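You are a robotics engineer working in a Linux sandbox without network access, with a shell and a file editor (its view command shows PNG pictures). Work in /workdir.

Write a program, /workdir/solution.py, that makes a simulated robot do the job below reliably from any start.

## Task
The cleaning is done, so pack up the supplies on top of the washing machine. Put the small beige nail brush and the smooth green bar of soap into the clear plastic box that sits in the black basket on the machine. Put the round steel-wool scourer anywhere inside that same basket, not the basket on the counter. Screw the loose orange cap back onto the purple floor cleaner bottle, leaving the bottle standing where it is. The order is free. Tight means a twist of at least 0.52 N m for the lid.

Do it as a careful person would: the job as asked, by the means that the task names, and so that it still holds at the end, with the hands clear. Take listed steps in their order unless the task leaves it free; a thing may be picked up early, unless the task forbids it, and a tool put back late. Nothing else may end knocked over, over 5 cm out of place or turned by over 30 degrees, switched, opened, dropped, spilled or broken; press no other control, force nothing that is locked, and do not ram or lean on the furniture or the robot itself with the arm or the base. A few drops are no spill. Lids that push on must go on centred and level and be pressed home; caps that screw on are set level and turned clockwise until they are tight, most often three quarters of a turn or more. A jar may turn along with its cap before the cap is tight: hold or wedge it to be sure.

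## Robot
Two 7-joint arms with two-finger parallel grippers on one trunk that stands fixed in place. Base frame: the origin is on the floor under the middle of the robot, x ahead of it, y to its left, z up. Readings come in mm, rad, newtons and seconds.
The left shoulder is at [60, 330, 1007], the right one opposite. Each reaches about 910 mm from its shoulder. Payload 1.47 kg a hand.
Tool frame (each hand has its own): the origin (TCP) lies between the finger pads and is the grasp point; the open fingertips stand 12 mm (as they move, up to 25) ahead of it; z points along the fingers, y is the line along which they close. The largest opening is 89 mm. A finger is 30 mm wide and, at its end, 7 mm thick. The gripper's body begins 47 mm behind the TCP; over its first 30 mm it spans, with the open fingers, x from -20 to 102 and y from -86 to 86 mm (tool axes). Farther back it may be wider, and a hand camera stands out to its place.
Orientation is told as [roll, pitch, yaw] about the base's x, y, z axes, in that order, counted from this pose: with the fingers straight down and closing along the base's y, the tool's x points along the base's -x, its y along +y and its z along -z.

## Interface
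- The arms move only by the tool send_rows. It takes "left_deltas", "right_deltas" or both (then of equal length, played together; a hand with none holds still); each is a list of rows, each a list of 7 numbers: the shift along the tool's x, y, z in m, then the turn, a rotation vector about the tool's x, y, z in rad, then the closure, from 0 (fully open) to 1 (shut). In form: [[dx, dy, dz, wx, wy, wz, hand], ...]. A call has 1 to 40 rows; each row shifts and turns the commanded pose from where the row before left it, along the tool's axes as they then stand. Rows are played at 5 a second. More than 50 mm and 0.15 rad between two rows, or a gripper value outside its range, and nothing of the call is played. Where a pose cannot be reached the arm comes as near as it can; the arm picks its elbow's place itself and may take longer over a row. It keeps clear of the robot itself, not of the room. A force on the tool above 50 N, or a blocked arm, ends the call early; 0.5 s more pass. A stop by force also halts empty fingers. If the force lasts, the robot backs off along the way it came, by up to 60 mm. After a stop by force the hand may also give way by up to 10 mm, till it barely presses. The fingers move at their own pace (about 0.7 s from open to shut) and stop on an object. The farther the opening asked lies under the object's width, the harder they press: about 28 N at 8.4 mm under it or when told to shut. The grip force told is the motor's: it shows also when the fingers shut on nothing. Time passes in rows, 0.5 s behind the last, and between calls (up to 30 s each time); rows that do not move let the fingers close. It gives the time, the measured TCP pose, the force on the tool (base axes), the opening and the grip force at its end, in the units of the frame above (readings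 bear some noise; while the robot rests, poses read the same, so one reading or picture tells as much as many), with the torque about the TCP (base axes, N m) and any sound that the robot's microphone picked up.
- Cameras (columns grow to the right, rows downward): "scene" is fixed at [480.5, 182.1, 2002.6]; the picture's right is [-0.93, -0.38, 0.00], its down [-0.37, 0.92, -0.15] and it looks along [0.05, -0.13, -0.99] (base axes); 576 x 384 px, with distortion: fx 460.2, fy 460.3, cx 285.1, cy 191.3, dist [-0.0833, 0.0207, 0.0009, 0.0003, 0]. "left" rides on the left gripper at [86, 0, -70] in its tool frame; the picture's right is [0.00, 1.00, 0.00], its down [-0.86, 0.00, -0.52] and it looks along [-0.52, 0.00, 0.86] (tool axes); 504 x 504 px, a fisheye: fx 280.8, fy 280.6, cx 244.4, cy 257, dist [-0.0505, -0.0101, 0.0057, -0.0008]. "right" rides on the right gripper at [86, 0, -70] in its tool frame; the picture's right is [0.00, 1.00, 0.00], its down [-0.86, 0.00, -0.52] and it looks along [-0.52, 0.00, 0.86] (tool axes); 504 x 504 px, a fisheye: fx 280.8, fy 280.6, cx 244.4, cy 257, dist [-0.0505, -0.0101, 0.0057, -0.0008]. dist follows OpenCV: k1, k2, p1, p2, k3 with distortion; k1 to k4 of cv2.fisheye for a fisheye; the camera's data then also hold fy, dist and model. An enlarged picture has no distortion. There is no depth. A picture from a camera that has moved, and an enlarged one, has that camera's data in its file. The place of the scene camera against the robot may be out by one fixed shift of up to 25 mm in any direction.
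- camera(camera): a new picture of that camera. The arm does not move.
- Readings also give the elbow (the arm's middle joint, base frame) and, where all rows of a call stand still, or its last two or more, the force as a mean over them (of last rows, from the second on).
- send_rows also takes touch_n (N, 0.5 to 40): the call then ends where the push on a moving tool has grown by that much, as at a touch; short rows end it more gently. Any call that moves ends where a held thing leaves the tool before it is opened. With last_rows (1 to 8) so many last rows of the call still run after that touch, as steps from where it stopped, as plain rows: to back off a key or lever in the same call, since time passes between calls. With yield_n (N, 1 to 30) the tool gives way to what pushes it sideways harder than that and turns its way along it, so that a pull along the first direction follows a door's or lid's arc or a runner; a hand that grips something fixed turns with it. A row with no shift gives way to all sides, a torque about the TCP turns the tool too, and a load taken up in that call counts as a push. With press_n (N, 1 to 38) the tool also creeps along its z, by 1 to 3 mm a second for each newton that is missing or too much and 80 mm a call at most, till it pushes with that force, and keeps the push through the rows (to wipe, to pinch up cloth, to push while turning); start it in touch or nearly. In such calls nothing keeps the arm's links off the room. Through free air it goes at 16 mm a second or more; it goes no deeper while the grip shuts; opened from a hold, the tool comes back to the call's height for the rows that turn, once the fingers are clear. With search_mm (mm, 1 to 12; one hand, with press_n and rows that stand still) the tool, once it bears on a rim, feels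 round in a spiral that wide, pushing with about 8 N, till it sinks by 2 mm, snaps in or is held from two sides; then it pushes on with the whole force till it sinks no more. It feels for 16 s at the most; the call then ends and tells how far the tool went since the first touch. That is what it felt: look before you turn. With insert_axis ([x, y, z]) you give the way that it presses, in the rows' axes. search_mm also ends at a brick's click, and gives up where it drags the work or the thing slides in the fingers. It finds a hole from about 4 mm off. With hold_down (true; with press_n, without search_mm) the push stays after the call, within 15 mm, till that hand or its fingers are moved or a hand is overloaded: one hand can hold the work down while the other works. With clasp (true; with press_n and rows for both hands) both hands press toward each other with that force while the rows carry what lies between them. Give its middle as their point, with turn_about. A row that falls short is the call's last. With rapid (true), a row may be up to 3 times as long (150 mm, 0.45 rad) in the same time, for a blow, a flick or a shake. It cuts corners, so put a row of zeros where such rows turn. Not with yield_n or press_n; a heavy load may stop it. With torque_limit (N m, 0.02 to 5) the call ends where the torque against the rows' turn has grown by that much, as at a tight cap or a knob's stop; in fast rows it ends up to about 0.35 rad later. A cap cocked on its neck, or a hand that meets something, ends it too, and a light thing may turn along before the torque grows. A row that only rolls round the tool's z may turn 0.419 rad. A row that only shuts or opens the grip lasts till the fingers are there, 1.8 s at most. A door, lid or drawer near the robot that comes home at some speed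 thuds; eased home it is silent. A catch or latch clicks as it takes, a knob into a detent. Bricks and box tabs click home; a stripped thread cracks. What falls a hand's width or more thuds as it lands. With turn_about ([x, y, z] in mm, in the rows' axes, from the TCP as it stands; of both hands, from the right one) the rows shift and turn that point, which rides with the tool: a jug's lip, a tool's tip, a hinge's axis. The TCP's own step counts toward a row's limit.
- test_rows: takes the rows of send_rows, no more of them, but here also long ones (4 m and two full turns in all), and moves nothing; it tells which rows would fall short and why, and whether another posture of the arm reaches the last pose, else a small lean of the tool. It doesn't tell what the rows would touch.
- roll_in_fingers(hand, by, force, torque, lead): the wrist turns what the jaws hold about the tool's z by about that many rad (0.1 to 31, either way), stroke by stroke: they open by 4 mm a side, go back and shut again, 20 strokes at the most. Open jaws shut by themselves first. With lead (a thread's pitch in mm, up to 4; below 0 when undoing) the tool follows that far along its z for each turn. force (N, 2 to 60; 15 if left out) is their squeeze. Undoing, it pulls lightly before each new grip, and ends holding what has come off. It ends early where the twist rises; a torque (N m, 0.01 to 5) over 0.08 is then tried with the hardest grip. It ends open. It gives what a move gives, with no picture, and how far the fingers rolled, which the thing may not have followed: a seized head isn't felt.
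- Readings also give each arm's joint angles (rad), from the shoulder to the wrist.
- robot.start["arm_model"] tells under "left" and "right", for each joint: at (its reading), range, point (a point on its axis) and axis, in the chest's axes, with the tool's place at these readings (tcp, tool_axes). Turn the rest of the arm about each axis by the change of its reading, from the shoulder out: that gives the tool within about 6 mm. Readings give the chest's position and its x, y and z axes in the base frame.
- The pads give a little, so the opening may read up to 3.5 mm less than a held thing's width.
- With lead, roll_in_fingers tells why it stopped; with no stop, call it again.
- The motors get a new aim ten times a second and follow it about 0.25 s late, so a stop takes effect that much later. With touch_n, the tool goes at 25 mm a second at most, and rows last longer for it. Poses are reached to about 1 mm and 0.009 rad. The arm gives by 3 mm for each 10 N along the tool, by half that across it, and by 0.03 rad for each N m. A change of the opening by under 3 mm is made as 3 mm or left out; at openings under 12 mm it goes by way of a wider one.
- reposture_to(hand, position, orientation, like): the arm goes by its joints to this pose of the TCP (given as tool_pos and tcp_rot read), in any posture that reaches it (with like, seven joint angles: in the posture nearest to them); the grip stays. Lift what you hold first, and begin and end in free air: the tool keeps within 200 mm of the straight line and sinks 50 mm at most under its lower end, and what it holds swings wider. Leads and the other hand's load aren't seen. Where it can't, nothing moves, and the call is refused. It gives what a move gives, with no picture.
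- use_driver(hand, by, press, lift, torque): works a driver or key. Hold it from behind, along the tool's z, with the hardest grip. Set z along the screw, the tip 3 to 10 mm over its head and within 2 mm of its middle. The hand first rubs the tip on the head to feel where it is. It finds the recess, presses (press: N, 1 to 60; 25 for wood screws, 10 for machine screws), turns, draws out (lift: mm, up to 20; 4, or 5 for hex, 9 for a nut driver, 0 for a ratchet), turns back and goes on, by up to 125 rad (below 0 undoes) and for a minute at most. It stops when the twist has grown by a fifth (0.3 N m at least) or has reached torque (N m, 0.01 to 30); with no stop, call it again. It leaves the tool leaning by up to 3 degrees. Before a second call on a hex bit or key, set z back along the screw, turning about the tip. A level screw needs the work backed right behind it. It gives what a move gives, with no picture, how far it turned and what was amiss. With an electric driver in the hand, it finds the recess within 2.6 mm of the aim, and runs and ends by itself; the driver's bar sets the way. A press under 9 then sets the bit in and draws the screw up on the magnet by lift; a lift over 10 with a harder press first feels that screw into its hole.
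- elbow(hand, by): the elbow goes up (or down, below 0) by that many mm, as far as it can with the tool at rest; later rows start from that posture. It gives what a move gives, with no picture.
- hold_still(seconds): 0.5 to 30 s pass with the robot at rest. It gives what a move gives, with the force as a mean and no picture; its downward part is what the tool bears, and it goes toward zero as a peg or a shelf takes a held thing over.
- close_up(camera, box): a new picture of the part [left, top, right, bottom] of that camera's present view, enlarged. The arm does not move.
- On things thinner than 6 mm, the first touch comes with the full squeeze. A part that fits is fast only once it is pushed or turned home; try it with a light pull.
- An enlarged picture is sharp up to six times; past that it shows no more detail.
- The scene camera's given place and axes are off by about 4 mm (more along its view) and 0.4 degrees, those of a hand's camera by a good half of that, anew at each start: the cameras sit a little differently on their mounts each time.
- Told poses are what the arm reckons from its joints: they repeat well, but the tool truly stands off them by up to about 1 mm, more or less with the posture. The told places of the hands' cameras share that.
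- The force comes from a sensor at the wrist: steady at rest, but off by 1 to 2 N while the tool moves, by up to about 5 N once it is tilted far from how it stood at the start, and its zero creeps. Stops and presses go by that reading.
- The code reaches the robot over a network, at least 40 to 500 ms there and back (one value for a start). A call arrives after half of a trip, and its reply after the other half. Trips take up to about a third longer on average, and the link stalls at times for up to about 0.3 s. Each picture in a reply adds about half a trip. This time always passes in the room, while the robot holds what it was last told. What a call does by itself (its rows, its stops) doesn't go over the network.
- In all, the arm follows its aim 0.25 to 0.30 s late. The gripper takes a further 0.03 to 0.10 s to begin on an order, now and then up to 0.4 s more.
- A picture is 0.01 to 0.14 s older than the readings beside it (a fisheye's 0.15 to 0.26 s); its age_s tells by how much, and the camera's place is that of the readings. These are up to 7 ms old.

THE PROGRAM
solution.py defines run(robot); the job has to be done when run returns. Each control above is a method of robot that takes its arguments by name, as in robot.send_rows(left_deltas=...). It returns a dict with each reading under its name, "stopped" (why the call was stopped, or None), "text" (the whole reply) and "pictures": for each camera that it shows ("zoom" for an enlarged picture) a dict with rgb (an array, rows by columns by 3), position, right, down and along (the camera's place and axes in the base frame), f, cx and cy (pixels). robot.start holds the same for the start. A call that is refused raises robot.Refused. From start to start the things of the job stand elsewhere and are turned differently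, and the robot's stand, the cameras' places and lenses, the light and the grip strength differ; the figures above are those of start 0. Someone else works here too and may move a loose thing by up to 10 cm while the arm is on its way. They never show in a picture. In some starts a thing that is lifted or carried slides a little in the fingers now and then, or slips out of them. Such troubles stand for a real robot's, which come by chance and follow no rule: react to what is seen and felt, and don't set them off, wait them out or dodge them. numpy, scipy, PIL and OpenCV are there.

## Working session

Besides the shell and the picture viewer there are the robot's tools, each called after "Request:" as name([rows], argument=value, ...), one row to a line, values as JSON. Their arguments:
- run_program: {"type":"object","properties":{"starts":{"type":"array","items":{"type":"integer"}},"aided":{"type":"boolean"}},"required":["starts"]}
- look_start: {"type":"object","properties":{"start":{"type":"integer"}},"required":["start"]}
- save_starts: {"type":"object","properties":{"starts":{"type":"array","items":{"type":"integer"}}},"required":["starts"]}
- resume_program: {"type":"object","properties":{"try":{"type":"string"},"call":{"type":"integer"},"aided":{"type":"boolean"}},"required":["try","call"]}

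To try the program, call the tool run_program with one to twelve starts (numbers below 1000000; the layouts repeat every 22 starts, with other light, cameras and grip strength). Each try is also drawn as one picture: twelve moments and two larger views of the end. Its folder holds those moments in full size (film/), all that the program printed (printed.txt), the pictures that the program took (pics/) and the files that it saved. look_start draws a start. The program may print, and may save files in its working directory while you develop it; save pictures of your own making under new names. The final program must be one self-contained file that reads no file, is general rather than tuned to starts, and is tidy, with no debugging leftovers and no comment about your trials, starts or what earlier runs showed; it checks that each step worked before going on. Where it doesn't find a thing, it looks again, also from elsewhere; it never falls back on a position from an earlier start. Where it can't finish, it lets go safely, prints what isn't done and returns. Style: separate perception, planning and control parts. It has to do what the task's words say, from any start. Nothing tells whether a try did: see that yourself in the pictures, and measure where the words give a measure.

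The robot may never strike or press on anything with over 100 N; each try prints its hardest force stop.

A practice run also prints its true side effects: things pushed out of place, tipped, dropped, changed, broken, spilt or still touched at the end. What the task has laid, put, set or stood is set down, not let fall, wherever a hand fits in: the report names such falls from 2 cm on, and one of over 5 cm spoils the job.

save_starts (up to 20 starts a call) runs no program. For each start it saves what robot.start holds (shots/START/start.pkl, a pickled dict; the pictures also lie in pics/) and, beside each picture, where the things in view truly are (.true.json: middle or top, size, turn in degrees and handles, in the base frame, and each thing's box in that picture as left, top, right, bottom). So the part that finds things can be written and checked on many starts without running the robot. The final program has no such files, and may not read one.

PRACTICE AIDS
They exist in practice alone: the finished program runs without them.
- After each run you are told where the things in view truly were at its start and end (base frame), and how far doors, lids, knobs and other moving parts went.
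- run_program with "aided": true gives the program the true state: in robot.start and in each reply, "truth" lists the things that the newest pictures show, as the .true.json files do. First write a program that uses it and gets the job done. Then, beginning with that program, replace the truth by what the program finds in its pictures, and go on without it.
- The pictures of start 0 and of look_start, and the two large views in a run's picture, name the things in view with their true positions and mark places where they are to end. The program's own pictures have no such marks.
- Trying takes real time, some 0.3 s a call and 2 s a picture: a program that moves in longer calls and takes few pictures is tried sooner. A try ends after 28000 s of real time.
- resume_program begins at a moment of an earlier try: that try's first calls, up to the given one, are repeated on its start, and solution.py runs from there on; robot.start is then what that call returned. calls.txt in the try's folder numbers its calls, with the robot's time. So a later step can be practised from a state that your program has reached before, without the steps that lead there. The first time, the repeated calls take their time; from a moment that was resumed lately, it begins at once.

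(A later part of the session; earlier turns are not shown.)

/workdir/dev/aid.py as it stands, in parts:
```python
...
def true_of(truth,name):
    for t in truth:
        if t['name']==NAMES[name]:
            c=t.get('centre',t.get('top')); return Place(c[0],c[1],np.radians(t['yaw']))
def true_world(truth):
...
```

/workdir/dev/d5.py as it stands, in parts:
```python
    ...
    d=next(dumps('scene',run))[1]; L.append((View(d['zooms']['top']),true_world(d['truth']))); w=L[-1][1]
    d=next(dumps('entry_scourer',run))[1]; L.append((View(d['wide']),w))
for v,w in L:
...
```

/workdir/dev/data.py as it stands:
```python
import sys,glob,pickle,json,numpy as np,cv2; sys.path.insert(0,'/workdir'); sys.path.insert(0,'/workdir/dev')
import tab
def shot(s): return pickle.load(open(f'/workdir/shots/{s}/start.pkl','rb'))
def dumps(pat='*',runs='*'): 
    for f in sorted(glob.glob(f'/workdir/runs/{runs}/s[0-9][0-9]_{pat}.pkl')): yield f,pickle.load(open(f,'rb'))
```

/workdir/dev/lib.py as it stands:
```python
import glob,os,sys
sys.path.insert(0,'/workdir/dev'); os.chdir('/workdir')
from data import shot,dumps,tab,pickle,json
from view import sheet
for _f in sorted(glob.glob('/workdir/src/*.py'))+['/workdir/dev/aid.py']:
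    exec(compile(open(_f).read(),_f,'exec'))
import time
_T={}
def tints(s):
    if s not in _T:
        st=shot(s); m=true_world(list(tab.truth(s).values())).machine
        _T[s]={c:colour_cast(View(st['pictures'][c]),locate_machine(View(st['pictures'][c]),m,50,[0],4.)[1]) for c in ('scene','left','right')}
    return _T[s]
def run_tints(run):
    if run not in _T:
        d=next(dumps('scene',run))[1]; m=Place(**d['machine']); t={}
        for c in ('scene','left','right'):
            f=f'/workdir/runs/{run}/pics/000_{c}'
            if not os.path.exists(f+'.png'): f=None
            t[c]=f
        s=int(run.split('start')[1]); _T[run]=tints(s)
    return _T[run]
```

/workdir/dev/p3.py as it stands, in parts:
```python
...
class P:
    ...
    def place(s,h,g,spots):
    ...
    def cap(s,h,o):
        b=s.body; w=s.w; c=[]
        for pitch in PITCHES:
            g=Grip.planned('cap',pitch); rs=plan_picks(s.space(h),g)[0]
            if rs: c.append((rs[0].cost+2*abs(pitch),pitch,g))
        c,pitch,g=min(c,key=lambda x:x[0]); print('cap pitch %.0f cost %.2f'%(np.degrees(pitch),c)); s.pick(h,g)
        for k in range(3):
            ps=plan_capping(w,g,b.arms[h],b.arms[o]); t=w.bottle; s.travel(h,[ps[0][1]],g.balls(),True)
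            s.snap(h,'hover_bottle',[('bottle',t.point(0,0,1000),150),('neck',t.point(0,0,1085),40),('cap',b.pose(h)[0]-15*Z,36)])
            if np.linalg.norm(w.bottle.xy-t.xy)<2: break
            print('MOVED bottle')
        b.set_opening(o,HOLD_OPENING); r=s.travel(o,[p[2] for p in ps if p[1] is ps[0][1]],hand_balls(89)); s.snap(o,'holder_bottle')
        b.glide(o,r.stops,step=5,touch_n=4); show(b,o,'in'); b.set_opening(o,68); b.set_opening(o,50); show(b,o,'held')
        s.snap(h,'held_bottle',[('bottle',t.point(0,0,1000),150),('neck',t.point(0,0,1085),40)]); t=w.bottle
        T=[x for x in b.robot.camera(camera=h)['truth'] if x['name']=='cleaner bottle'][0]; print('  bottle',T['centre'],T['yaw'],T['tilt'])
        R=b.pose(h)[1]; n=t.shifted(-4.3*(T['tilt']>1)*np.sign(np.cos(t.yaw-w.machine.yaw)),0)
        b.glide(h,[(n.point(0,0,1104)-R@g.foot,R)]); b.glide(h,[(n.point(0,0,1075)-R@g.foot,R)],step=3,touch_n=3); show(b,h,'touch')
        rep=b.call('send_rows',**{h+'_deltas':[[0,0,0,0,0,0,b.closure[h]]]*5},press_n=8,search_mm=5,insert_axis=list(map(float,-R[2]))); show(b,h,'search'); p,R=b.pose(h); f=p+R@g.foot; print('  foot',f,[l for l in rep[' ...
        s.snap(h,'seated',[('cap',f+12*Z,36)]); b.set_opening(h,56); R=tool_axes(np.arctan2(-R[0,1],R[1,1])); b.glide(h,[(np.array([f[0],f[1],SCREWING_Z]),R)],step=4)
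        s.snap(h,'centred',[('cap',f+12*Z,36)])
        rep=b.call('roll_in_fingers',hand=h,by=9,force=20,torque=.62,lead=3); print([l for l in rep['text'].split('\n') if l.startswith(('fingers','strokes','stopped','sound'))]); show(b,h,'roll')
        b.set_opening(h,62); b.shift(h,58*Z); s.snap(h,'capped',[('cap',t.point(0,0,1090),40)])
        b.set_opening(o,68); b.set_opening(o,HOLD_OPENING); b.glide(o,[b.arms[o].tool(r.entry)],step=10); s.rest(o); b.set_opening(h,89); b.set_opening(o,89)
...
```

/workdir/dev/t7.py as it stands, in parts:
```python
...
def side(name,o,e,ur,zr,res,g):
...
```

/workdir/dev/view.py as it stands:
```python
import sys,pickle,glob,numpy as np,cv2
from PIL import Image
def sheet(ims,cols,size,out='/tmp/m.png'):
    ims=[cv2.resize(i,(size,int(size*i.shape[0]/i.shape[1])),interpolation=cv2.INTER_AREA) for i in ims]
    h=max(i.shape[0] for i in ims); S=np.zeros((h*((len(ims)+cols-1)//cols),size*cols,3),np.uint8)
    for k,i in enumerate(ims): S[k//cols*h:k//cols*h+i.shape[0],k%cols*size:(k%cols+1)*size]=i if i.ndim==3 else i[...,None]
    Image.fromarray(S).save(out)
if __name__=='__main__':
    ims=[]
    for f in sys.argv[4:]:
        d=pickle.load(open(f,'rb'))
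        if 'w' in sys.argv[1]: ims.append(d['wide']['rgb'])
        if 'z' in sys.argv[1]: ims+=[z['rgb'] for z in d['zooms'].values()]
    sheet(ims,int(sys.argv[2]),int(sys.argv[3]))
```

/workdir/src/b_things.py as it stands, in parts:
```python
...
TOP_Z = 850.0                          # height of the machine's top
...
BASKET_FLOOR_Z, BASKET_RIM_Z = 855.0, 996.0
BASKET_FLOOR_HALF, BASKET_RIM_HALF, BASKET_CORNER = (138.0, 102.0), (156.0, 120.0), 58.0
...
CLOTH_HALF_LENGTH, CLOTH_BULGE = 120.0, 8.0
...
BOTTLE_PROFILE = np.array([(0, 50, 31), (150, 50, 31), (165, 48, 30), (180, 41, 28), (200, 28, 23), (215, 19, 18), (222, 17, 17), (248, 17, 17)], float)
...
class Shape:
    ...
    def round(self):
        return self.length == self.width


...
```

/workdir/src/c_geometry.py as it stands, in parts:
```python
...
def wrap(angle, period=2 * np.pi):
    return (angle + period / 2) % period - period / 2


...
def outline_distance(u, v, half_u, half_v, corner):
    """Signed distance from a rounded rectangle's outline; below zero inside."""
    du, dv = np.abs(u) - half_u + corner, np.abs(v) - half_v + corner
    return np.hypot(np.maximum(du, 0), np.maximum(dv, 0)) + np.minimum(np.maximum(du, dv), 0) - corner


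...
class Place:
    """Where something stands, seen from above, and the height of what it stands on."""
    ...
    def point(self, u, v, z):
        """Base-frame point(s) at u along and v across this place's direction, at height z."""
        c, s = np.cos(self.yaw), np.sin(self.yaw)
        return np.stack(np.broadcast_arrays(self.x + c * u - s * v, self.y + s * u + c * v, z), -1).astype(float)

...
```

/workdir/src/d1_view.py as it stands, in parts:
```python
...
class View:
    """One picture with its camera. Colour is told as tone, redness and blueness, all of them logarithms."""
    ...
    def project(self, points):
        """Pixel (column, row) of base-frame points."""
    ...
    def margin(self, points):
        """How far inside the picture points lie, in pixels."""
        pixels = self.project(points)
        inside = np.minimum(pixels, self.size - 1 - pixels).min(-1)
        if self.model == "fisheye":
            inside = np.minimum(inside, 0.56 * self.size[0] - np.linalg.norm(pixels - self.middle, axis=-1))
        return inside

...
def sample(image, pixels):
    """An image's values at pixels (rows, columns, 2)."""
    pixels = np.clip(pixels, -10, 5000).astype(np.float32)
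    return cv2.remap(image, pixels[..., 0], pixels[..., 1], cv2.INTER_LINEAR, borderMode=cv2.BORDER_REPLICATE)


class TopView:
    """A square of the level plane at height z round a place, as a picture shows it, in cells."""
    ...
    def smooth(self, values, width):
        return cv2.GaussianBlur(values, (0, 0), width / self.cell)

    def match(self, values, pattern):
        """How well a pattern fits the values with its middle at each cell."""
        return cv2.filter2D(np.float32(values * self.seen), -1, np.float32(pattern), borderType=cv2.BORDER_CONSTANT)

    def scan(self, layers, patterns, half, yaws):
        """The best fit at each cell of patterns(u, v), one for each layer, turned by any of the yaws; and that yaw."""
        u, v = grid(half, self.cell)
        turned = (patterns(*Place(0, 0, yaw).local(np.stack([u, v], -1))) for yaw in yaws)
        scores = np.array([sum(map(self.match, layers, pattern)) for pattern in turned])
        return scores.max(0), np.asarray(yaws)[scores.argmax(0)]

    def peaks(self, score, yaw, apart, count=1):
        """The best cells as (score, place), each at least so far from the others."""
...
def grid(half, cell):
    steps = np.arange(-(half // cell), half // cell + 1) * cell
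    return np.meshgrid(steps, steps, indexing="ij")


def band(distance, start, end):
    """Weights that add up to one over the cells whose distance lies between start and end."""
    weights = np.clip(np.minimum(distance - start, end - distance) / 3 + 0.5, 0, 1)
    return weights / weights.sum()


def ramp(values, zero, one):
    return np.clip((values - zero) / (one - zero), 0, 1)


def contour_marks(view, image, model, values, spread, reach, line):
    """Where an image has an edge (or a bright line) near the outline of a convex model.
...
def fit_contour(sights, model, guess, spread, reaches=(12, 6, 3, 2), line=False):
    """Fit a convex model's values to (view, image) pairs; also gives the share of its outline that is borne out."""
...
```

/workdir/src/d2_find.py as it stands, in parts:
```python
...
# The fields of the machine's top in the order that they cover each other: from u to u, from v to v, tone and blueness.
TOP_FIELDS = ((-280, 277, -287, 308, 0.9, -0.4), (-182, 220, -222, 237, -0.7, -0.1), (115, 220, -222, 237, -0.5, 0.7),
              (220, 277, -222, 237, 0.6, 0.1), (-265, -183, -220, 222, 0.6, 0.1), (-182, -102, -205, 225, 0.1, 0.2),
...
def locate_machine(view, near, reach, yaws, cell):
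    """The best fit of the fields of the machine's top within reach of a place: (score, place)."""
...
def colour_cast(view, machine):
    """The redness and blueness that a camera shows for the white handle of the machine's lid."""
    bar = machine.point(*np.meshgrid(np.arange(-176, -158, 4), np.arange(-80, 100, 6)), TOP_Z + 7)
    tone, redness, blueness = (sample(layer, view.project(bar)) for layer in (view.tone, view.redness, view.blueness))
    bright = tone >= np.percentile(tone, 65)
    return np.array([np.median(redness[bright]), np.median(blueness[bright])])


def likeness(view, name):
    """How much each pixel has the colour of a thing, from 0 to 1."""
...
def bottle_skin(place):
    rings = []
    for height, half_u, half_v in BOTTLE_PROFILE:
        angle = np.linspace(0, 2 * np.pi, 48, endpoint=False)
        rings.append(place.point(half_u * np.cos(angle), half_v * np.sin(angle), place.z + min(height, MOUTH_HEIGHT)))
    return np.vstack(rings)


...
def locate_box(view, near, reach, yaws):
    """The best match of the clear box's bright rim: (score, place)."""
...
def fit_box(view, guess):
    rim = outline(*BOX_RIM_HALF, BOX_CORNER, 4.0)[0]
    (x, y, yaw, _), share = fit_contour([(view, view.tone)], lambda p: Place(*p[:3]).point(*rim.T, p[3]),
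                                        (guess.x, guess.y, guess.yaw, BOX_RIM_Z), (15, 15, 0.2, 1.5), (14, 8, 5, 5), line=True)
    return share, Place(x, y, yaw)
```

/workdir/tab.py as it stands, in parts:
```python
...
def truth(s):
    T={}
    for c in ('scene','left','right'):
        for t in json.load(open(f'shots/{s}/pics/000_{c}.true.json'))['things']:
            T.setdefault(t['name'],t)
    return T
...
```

View /tmp/m.png

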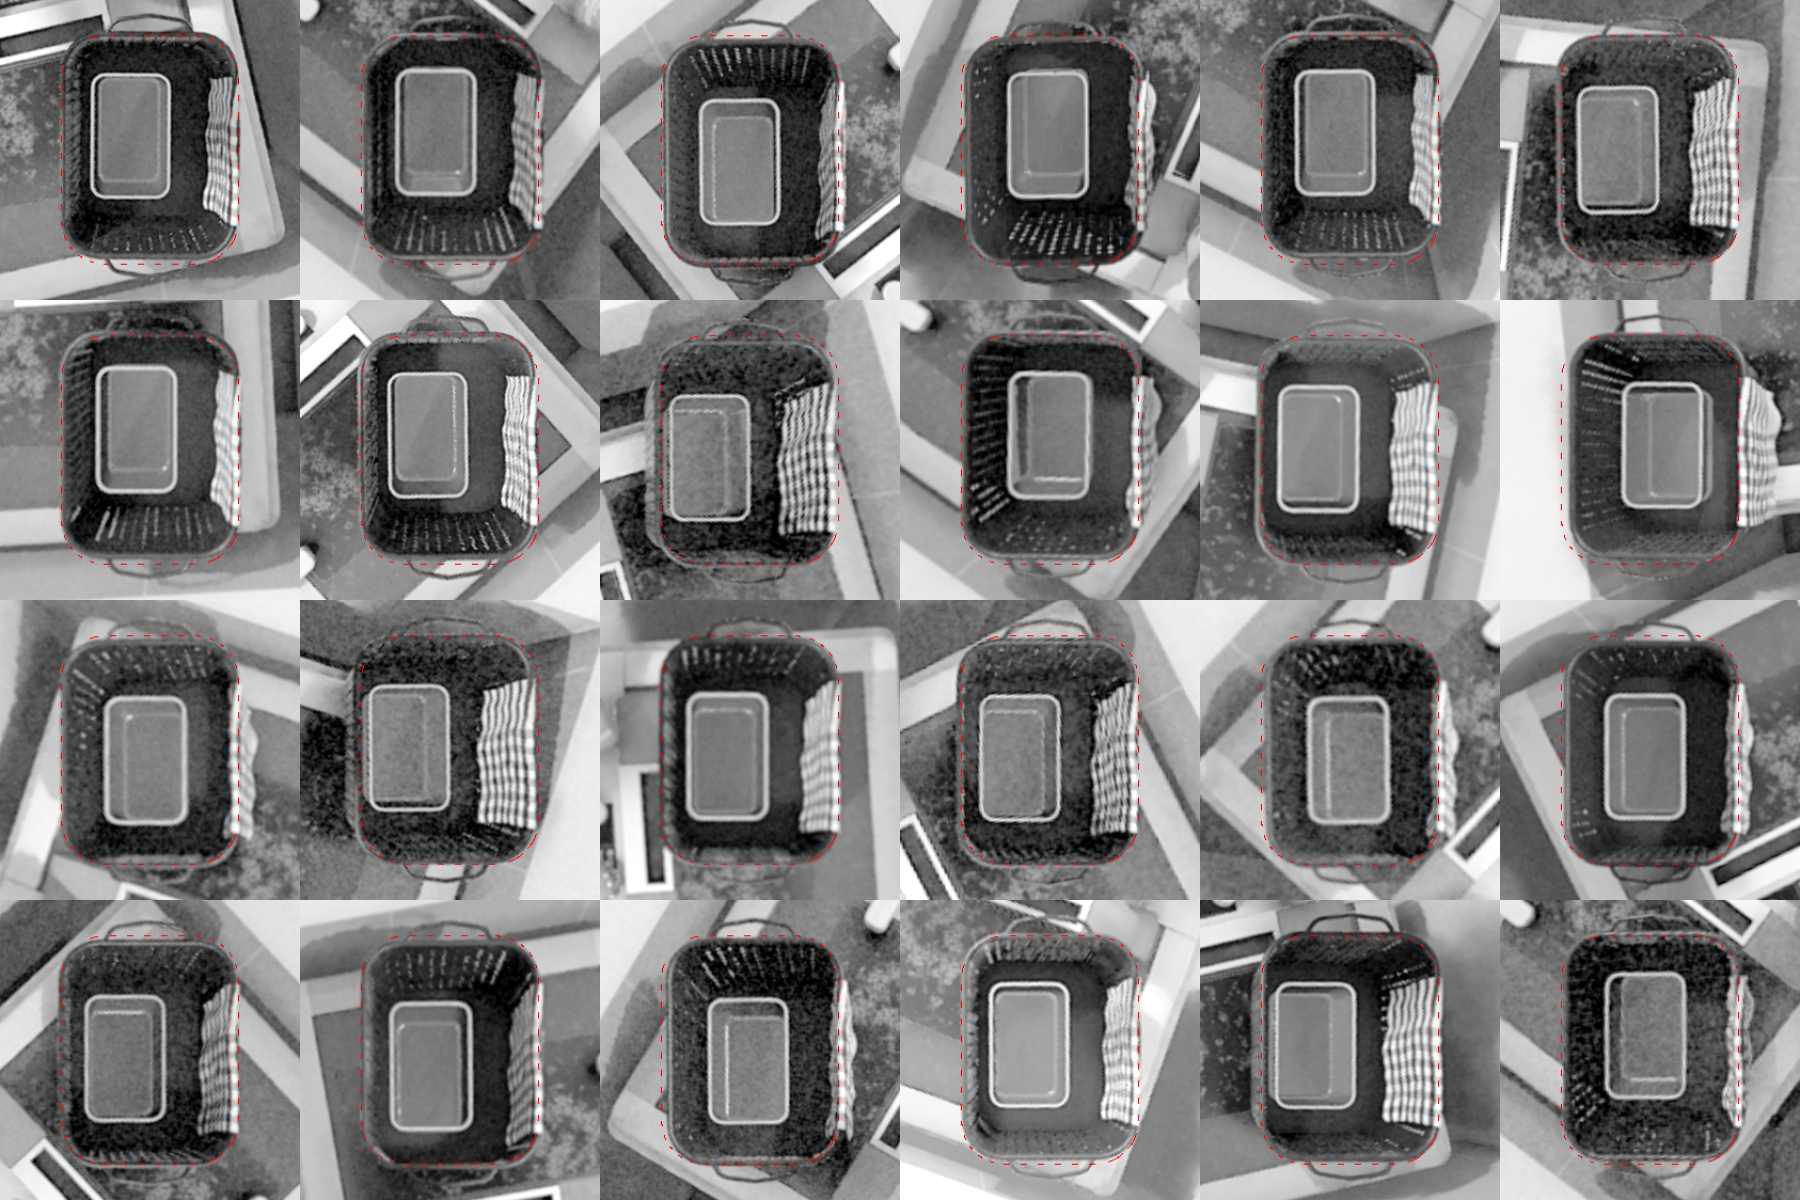

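```bash
cd /workdir && cat >> src/d2_find.py <<'E'


def locate_basket(view, box):
    """The basket round the box, from above: dark up to its rim, with the striped cloth across one long side."""
    top = TopView(view, box, 290, BASKET_RIM_Z, 3.0)
    tone = top.of(view.tone)
    plain = cv2.medianBlur(tone, 5)
    edges = np.clip(plain - top.smooth(plain, 9), -0.2, 0.2) * 5
    stripes = ramp(top.smooth(np.abs(np.gradient(np.exp(tone - np.percentile(tone, 95)), axis=0)), 5), 0.0, 0.08)

    def patterns(u, v):
        distance = outline_distance(u, v, *BASKET_RIM_HALF, BASKET_CORNER) - 4
        cloth = np.abs(u) < CLOTH_HALF_LENGTH - 15
        return [(band(distance, 0, 10) - band(distance, -10, 0)) * ~(cloth & (v > 0)), band(distance, -12, 0) * cloth * np.sign(v)]

    score, yaw = top.scan([edges, stripes], patterns, 220, np.add.outer((0, np.pi), np.radians(np.arange(-12, 13, 2))).ravel())
    return (top.peaks(score * (np.hypot(top.u, top.v) < 65), yaw, 65) or [(0.0, box)])[0]


def fit_bottle(views, guess, yaws=(0.0,), reaches=(12, 6, 4)):
    """Where the bottle stands, near a guess: (share, place)."""
    sights = [(view, likeness(view, "bottle")) for view in views]

    def model(p):
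        points = bottle_skin(Place(*p[:3]))
        return points + np.outer(points[:, 2] - TOP_Z - 130, (p[3], p[4], 0))

    fits = [fit_contour(sights, model, (guess.x, guess.y, guess.yaw + yaw, 0, 0), (25, 25, 0.6, 0.015, 0.015), reaches) for yaw in yaws]
    values, share = max(fits, key=lambda fit: fit[1])
    return share, Place(*values[:3])


def locate_bottle(views, near, reach):
    """The place where all views show purple from the bottle's foot up to its neck: (share, place)."""
    score = 0
    for view in views:
        purple = likeness(view, "bottle")
        for height, radius in ((8, 30), (160, 30), (222, 20)):
            top = TopView(view, near, reach + 40, TOP_Z + height, 5.0)
            score = score + top.match(top.of(purple), band(np.hypot(*grid(40, 5.0)), -9, radius))
    found = top.peaks(score * (np.hypot(top.u, top.v) < reach), 0.0, reach)
    return fit_bottle(views, found[0][1], np.arange(4) * np.pi / 4, (30, 20, 12, 6, 4)) if found else (0.0, near)
E
python3 - <<'E'
import re
p='/workdir/src/d2_find.py'; s=open(p).read()
i=s.index('TOP_FIELDS = '); j=s.index('\n\n',i)
s=s[:i]+'''TOP_FIELDS = ((-277, 280, -287, 308, 0.9, -0.4), (-179, 223, -222, 237, -0.7, -0.1), (118, 223, -222, 237, -0.5, 0.7),
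              (223, 280, -222, 237, 0.6, 0.1), (-262, -180, -220, 222, 0.6, 0.1), (-179, -99, -205, 225, 0.1, 0.2),
              (-227, -192, -95, 52, -0.9, 0.1), (-179, -105, -95, 110, 1.2, 0.0), (-147, -115, -85, 100, -1.0, 0.4))'''+s[j:]
s=s.replace("np.arange(-176, -158, 4)","np.arange(-173, -155, 4)")
open(p,'w').write(s)
E
cat > dev/d8.py <<'E'
from lib import *
ims=[]
def err(p,t,per=np.pi): return '%s %.0f'%((p.xy-t.xy).round(),np.degrees(wrap(p.yaw-t.yaw,per)))
for s in range(40):
    st=shot(s); w=true_world(list(tab.truth(s).values())); t0=time.time()
    v=View(st['pictures']['scene']); m=locate_machine(v,w.machine,50,[0],4.)[1]
    V={c:View(st['pictures'][c],tint=tints(s)[c],shift=(*(w.machine.xy-m.xy),0) if c=='scene' else (0,0,0)) for c in ('scene','left','right')}
    v=V['scene']; sc,b=locate_box(v,w.machine,330,np.radians(np.arange(0,180,4))); q,b=fit_box(v,b)
    q,k=locate_basket(v,b); out='%2d box %s basket %.2f %s'%(s,err(b,w.box),q,err(k,w.basket,2*np.pi))
    for vs in (list(V.values()),[V['scene']],[V['left']],[V['right']]):
        q,p=locate_bottle(vs,w.machine,400); out+=' | %.2f %s'%(q,err(p,w.bottle))
    print(out,'%.1f'%(time.time()-t0))
    if s<12:
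      for c in ('left','right'):
        q,p=fit_bottle([V[c]],w.bottle); top=V[c].project(bottle_skin(p)); o=top.mean(0).astype(int)-100; o=np.clip(o,0,304)
        I=cv2.resize(st['pictures'][c]['rgb'][o[1]:o[1]+200,o[0]:o[0]+200],None,fx=2,fy=2); I=np.uint8(np.clip(I*1.6,0,255)); cv2.polylines(I,[cv2.convexHull(np.int32((top-o+.25)*32))],True,(0,255,255),1,cv2.LINE_AA,4); ims.append(I)
sheet(ims,6,300)
E
python3 dev/d8.py
```

```text
 0 box [-1. -1.] -0 basket 0.65 [-4.  1.] -0 | 0.50 [ 1. -1.] -3 | 0.62 [ 1. -2.] -1 | 0.50 [ 5. -2.] -3 | 0.54 [-1. -2.] -3 0.9
 1 box [0. 2.] -0 basket 0.54 [-10.  -5.] -2 | 0.49 [2. 2.] 4 | 0.57 [4. 2.] -2 | 0.65 [ 5. -0.] -2 | 0.60 [0. 3.] -2 0.8
 2 box [-0. -2.] 0 basket 0.76 [-7.  1.] 0 | 0.49 [ 2. -3.] 3 | 0.74 [ 1. -4.] 2 | 0.46 [ 4. -1.] 9 | 0.48 [ 4. -2.] 2 0.8
 3 box [-3.  3.] 0 basket 0.65 [-5.  2.] 2 | 0.42 [-2.  0.] 1 | 0.58 [-2. -5.] -5 | 0.45 [ 2. -0.] 0 | 0.55 [-1.  5.] -1 0.8
 4 box [-1. -1.] 0 basket 0.67 [5. 7.] -2 | 0.54 [2. 0.] 0 | 0.75 [2. 0.] 4 | 0.57 [ 1. -0.] 2 | 0.54 [3. 2.] 4 0.8
 5 box [-0.  0.] -0 basket 0.91 [4. 2.] 1 | 0.48 [ 2. -1.] -2 | 0.85 [ 2. -2.] -9 | 0.51 [ 2. -1.] 4 | 0.07 [-101. -219.] 4 0.8
 6 box [-1.  0.] -0 basket 0.65 [4. 3.] -2 | 0.47 [ 2. -4.] 0 | 0.74 [ 2. -4.] 5 | 0.51 [ 2. -5.] -3 | 0.53 [ 1. -4.] 2 0.8
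 7 box [-1. -2.] -0 basket 0.57 [-2.  9.] -5 | 0.43 [ 1. -3.] 6 | 0.60 [ 2. -5.] 5 | 0.58 [-2. -3.] 9 | 0.08 [ -51. -193.] -31 0.8
 8 box [-2. -3.] 0 basket 0.54 [-4.  6.] 0 | 0.37 [ 4. -3.] 4 | 0.66 [ 6. -4.] 5 | 0.45 [ 4. -3.] -1 | 0.02 [ 121. -308.] 5 0.9
 9 box [-1. -2.] -1 basket 0.72 [4. 5.] -1 | 0.41 [ 1. -0.] -3 | 0.68 [ 4. -3.] 0 | 0.40 [ 5. -0.] -10 | 0.49 [0. 2.] -4 0.9
10 box [-0. -4.] -1 basket 0.66 [ 4. -0.] -3 | 0.35 [-0. -3.] 1 | 0.61 [ 3. -5.] 1 | 0.55 [-1. -2.] -1 | 0.04 [382. -34.] 73 0.8
11 box [-4. -4.] -0 basket 0.80 [-8. -0.] -0 | 0.39 [1. 1.] -1 | 0.58 [ 4. -5.] 6 | 0.55 [3. 2.] -2 | 0.54 [-1. -1.] -0 0.8
12 box [-0.  1.] 0 basket 0.62 [-9. -5.] -2 | 0.34 [ 2. -1.] 8 | 0.55 [-2.  1.] 17 | 0.53 [ 3. -3.] -3 | 0.21 [4. 5.] 6 0.8
13 box [-2. -1.] 0 basket 0.77 [-6. -4.] 2 | 0.57 [1. 0.] -1 | 0.69 [ 3. -4.] 9 | 0.63 [3. 1.] -2 | 0.61 [0. 1.] -5 0.8
14 box [ 1. -1.] 0 basket 0.65 [-2. -2.] 0 | 0.48 [ 2. -1.] -3 | 0.50 [ 6. -3.] 2 | 0.55 [ 2. -0.] -4 | 0.58 [ 0. -2.] -3 0.8
15 box [-0. -1.] 0 basket 0.74 [ 3. -1.] 2 | 0.49 [-1. -2.] 9 | 0.70 [ 2. -3.] 5 | 0.53 [-1. -2.] 5 | 0.56 [-4. -5.] 2 0.8
16 box [-1. -1.] 1 basket 0.79 [-10.  -1.] -1 | 0.48 [-1.  1.] 2 | 0.50 [ 1. -2.] 1 | 0.57 [0. 0.] 1 | 0.51 [-2.  1.] -2 0.8
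17 box [-2.  0.] 0 basket 0.79 [-7. -3.] -2 | 0.44 [ 1. -1.] 5 | 0.66 [ 3. -3.] 15 | 0.50 [ 3. -3.] 6 | 0.52 [1. 2.] 3 0.8
18 box [-1. -2.] 0 basket 0.48 [ 5. -2.] 4 | 0.40 [ 2. -5.] -3 | 0.59 [ 1. -4.] -4 | 0.43 [ 3. -4.] -8 | 0.09 [ -95. -257.] -12 0.8
19 box [-2. -1.] 0 basket 0.59 [-47.  60.] 8 | 0.45 [ 4. -4.] -1 | 0.59 [ 2. -3.] 4 | 0.46 [ 3. -4.] -0 | 0.44 [ 6. -4.] -3 0.8
20 box [-1. -3.] 0 basket 0.76 [-10.  -1.] -2 | 0.47 [ 1. -4.] -2 | 0.73 [ 1. -8.] -0 | 0.57 [ 2. -3.] -3 | 0.41 [-1. -7.] 0 0.8
21 box [-1.  1.] 0 basket 0.54 [-2.  9.] -8 | 0.42 [-1. -0.] -1 | 0.50 [-0. -5.] 4 | 0.07 [-118.   72.] 12 | 0.52 [2. 1.] -1 0.8
22 box [-0.  4.] -0 basket 0.96 [-1.  4.] -0 | 0.44 [-1. -3.] -1 | 0.53 [-1.  3.] -1 | 0.60 [-1. -4.] -4 | 0.50 [ 0. -2.] 2 0.8
23 box [-1. -1.] 0 basket 0.68 [2. 5.] 0 | 0.37 [-0.  1.] -1 | 0.37 [ 5. -3.] 9 | 0.53 [ 1. -0.] -5 | 0.55 [-1.  1.] 0 0.8
24 box [-1.  0.] 1 basket 0.84 [-9.  1.] -1 | 0.40 [ 3. -3.] -2 | 0.79 [2. 0.] 3 | 0.48 [ 3. -4.] 3 | 0.07 [ -86. -245.] -18 0.8
25 box [-1. -1.] -0 basket 0.87 [-8.  2.] -2 | 0.46 [-2. -1.] -5 | 0.81 [3. 1.] -5 | 0.56 [-3. -3.] -2 | 0.56 [-0.  4.] -8 0.8
26 box [-0.  0.] 0 basket 0.67 [3. 7.] 0 | 0.45 [ 1. -1.] -2 | 0.50 [4. 1.] -5 | 0.53 [ 1. -4.] 5 | 0.55 [0. 2.] 4 0.8
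27 box [-1. -1.] -0 basket 0.87 [ 2. -0.] 1 | 0.59 [ 2. -2.] 1 | 0.84 [ 2. -1.] 4 | 0.59 [ 4. -2.] 4 | 0.53 [-1. -2.] 3 0.8
28 box [-2.  0.] -0 basket 0.96 [-0.  3.] -2 | 0.40 [-1. -2.] -5 | 0.45 [ 3. -3.] -6 | 0.53 [-2. -4.] -2 | 0.55 [-1.  0.] 0 0.8
29 box [-0. -1.] -1 basket 0.68 [ 4. 10.] 0 | 0.43 [ 1. -0.] 5 | 0.66 [ 4. -2.] 5 | 0.72 [-0. -0.] 5 | 0.08 [ -60. -205.] -49 0.8
30 box [-0.  0.] -0 basket 0.63 [-1. 15.] -0 | 0.50 [4. 1.] 6 | 0.75 [6. 3.] 6 | 0.54 [ 5. -1.] -5 | 0.10 [ -79. -204.] -85 0.8
31 box [-0. -1.] -0 basket 0.95 [2. 4.] -0 | 0.45 [ 3. -1.] 1 | 0.76 [ 7. -2.] 5 | 0.49 [4. 1.] 7 | 0.47 [4. 1.] -1 0.8
32 box [-2.  0.] -0 basket 0.75 [0. 5.] 2 | 0.44 [0. 1.] 2 | 0.61 [-0. -0.] 4 | 0.53 [0. 0.] -1 | 0.12 [ -40. -158.] 47 0.8
33 box [-4. -1.] -0 basket 0.75 [-1.  2.] 2 | 0.34 [1. 2.] 1 | 0.41 [-2. -5.] -1 | 0.55 [1. 3.] 0 | 0.25 [ 4. -1.] 10 0.7
34 box [-1. -1.] 0 basket 0.51 [-29.  40.] 178 | 0.53 [-1. -2.] 1 | 0.64 [ 2. -2.] 1 | 0.55 [-1. -3.] -2 | 0.60 [2. 5.] -5 0.7
35 box [-2. -2.] 0 basket 0.50 [ 7. 17.] -4 | 0.47 [ 3. -4.] -5 | 0.48 [ 1. -2.] 4 | 0.69 [ 2. -4.] -6 | 0.54 [ 3. -8.] -2 0.7
36 box [ 1. -0.] 0 basket 0.71 [ 1. 13.] 0 | 0.36 [1. 1.] 10 | 0.55 [-1.  1.] 0 | 0.56 [ 2. -0.] -5 | 0.18 [11. 12.] 6 0.7
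37 box [-1. -2.] 0 basket 0.69 [10. -4.] 0 | 0.45 [ 0. -3.] -1 | 0.65 [ 0. -4.] -3 | 0.49 [ 3. -4.] 2 | 0.49 [-1. -1.] 4 0.7
38 box [-2. -3.] -0 basket 0.66 [2. 6.] 180 | 0.44 [ 2. -0.] 0 | 0.55 [ 1. -4.] 4 | 0.54 [3. 1.] 7 | 0.49 [-1. -3.] -0 0.8
39 box [-1. -2.] -0 basket 0.54 [-18.   2.] -0 | 0.48 [2. 0.] -1 | 0.75 [ 3. -2.] -2 | 0.48 [-2.  1.] 3 | 0.48 [-2. -5.] -1 0.8
```

View /tmp/m.png

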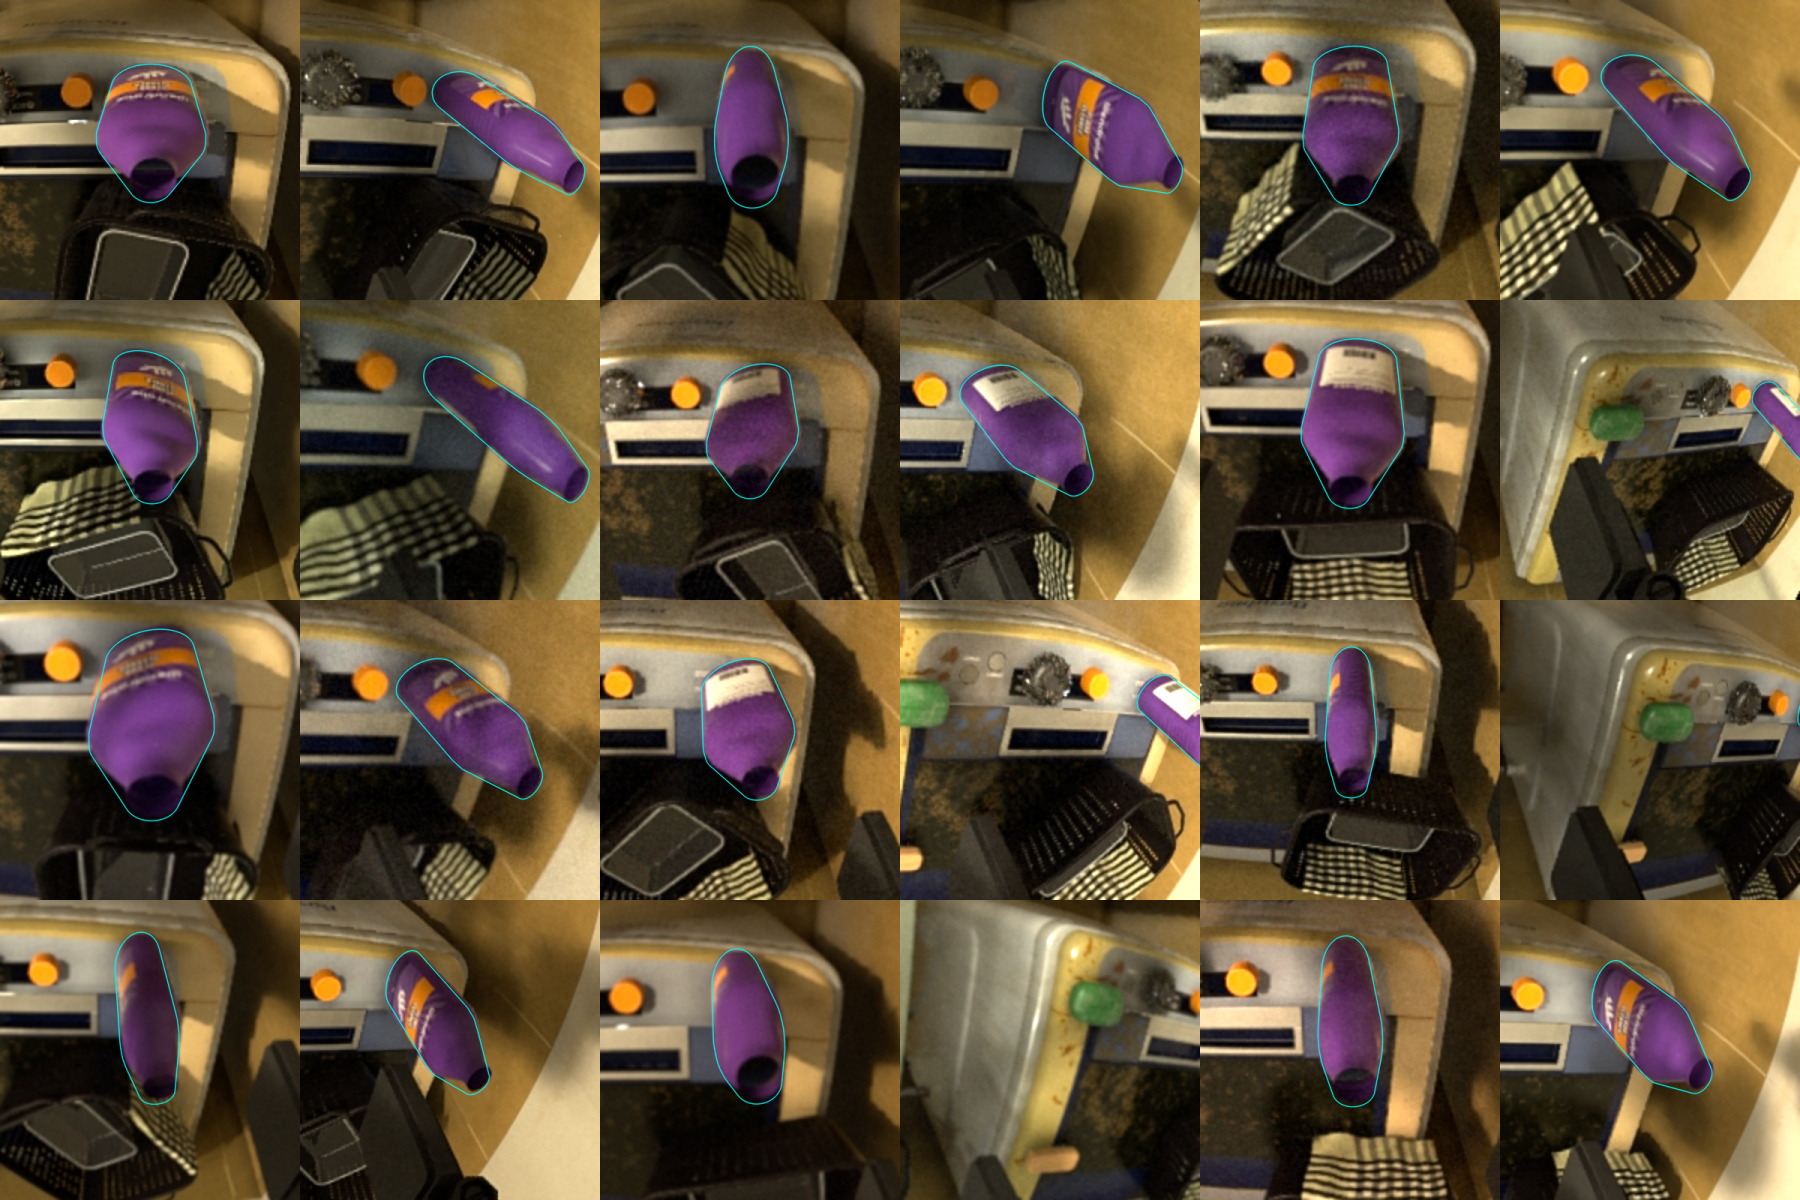

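```bash
cd /workdir && cat > dev/d9.py <<'E'
from lib import *
H=np.array([0,8,40,80,120,145,165,185,205,222,234.5]); n=len(H)
shape=np.r_[np.interp(H,BOTTLE_PROFILE[:,0],BOTTLE_PROFILE[:,1]),np.interp(H,BOTTLE_PROFILE[:,0],BOTTLE_PROFILE[:,2]),2.2,234.5]
S=[]
for s in range(40):
    st=shot(s); T=tab.truth(s); w=true_world(list(T.values()))
    for c in ('left','right'):
        v=View(st['pictures'][c],tint=tints(s)[c])
        if v.margin(bottle_skin(w.bottle)).min()>-20: S.append((v,likeness(v,'bottle'),w.bottle))
for f,d in dumps('*','01*'):
    if any(k in f for k in ('hover_b','holder_b','entry_cap','entry_scourer')):
        p=true_of(d['truth'],'bottle')
        if p: v=View(d['wide'],tint=run_tints(f.split('/')[-2])[d['hand']]); S.append((v,likeness(v,'bottle'),p))
print(len(S)); ang=np.linspace(0,2*np.pi,40,endpoint=False); nuis=np.zeros((len(S),4)); s0=shape.copy()
def skin_of(p,place):
    e=2/p[2*n]; cu,sv=np.sign(np.cos(ang))*abs(np.cos(ang))**e,np.sign(np.sin(ang))*abs(np.sin(ang))**e; h=H.copy(); h[-1]=p[2*n+1]
    P=place.point(np.outer(p[:n],cu).ravel(),np.outer(p[n:2*n],sv).ravel(),TOP_Z+np.repeat(h,len(ang))); q=p[-4:]
    return P+(q[0],q[1],0)+np.outer(P[:,2]-TOP_Z-124,(q[2],q[3],0))
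sp=np.r_[np.full(2*n,3.),.4,3,2.5,2.5,.02,.02]; m=len(shape)
for reach in (8,6,4,4,3,3):
    A=np.diag(sp[:m]**-2.); b=(s0-shape)/sp[:m]**2; keep=[]; Q=[]
    for k in (0,n):
        for i in range(2,n-2):
            r=np.zeros(m); h0,h1=H[i]-H[i-1],H[i+1]-H[i]; r[k+i-1:k+i+2]=(h1/(h0+h1),-1,h0/(h0+h1)); A+=np.outer(r,r)*1; b-=r*(r@shape)*1
    for i,(v,im,pl) in enumerate(S):
        J,o,c,px=contour_marks(v,im,lambda p:skin_of(p,pl),np.r_[shape,nuis[i]],sp,reach,False)
        W=c/(1+(o/(.35*reach+.5*px))**2)**2; Q.append(W.mean()); W=W/(1+px**2)/4; N=J.T*W@J; g=J.T*W@o
        Nn=np.linalg.inv(N[m:,m:]+np.diag(sp[m:]**-2.)); gn=g[m:]-nuis[i]/sp[m:]**2
        A+=N[:m,:m]-N[:m,m:]@Nn@N[m:,:m]; b+=g[:m]-N[:m,m:]@Nn@gn; keep.append((Nn,gn,N[m:,:m]))
    d=np.linalg.solve(A,b); shape+=d
    for i,(Nn,gn,X_) in enumerate(keep): nuis[i]+=Nn@(gn-X_@d)
    print(np.mean(Q))
print(np.c_[H,shape[:n],shape[n:2*n]],shape[-2:],nuis.mean(0),nuis.std(0))
ims=[]
for s in (19,34,38,39):
    st=shot(s); w=true_world(list(tab.truth(s).values())); v=View(st['pictures']['scene'],tint=tints(s)['scene']); top=TopView(v,w.box,290,BASKET_RIM_Z,3.)
    tone=top.of(v.tone); stripes = ramp(top.smooth(np.abs(np.gradient(np.exp(tone - np.percentile(tone, 95)), axis=0)), 5), 0.0, 0.08)
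    ims+=[sample(st['pictures']['scene']['rgb'],top.pixels),np.uint8(255*stripes),np.uint8(255*ramp(top.of(v.redness),-.2,.2)),np.uint8(255*ramp(top.of(v.blueness),-.5,.3))]
sheet(ims,8,230)
E
python3 dev/d9.py
```

```text
82
0.43670959431932377
0.5390734503258985
0.5138112211240741
0.5251474555367533
0.5142147831413926
0.5219041977746604
[[  0.    46.18  27.71]
 [  8.    47.73  27.92]
 [ 40.    48.88  28.27]
 [ 80.    50.05  29.03]
 [120.    50.63  29.69]
 [145.    49.93  30.53]
 [165.    46.94  29.2 ]
 [185.    38.84  25.95]
 [205.    28.13  21.47]
 [222.    18.47  17.48]
 [234.5   13.23  15.28]] [  2.51 235.35] [ 0.44 -0.94 -0.    0.  ] [1.58 1.72 0.01 0.01]
```

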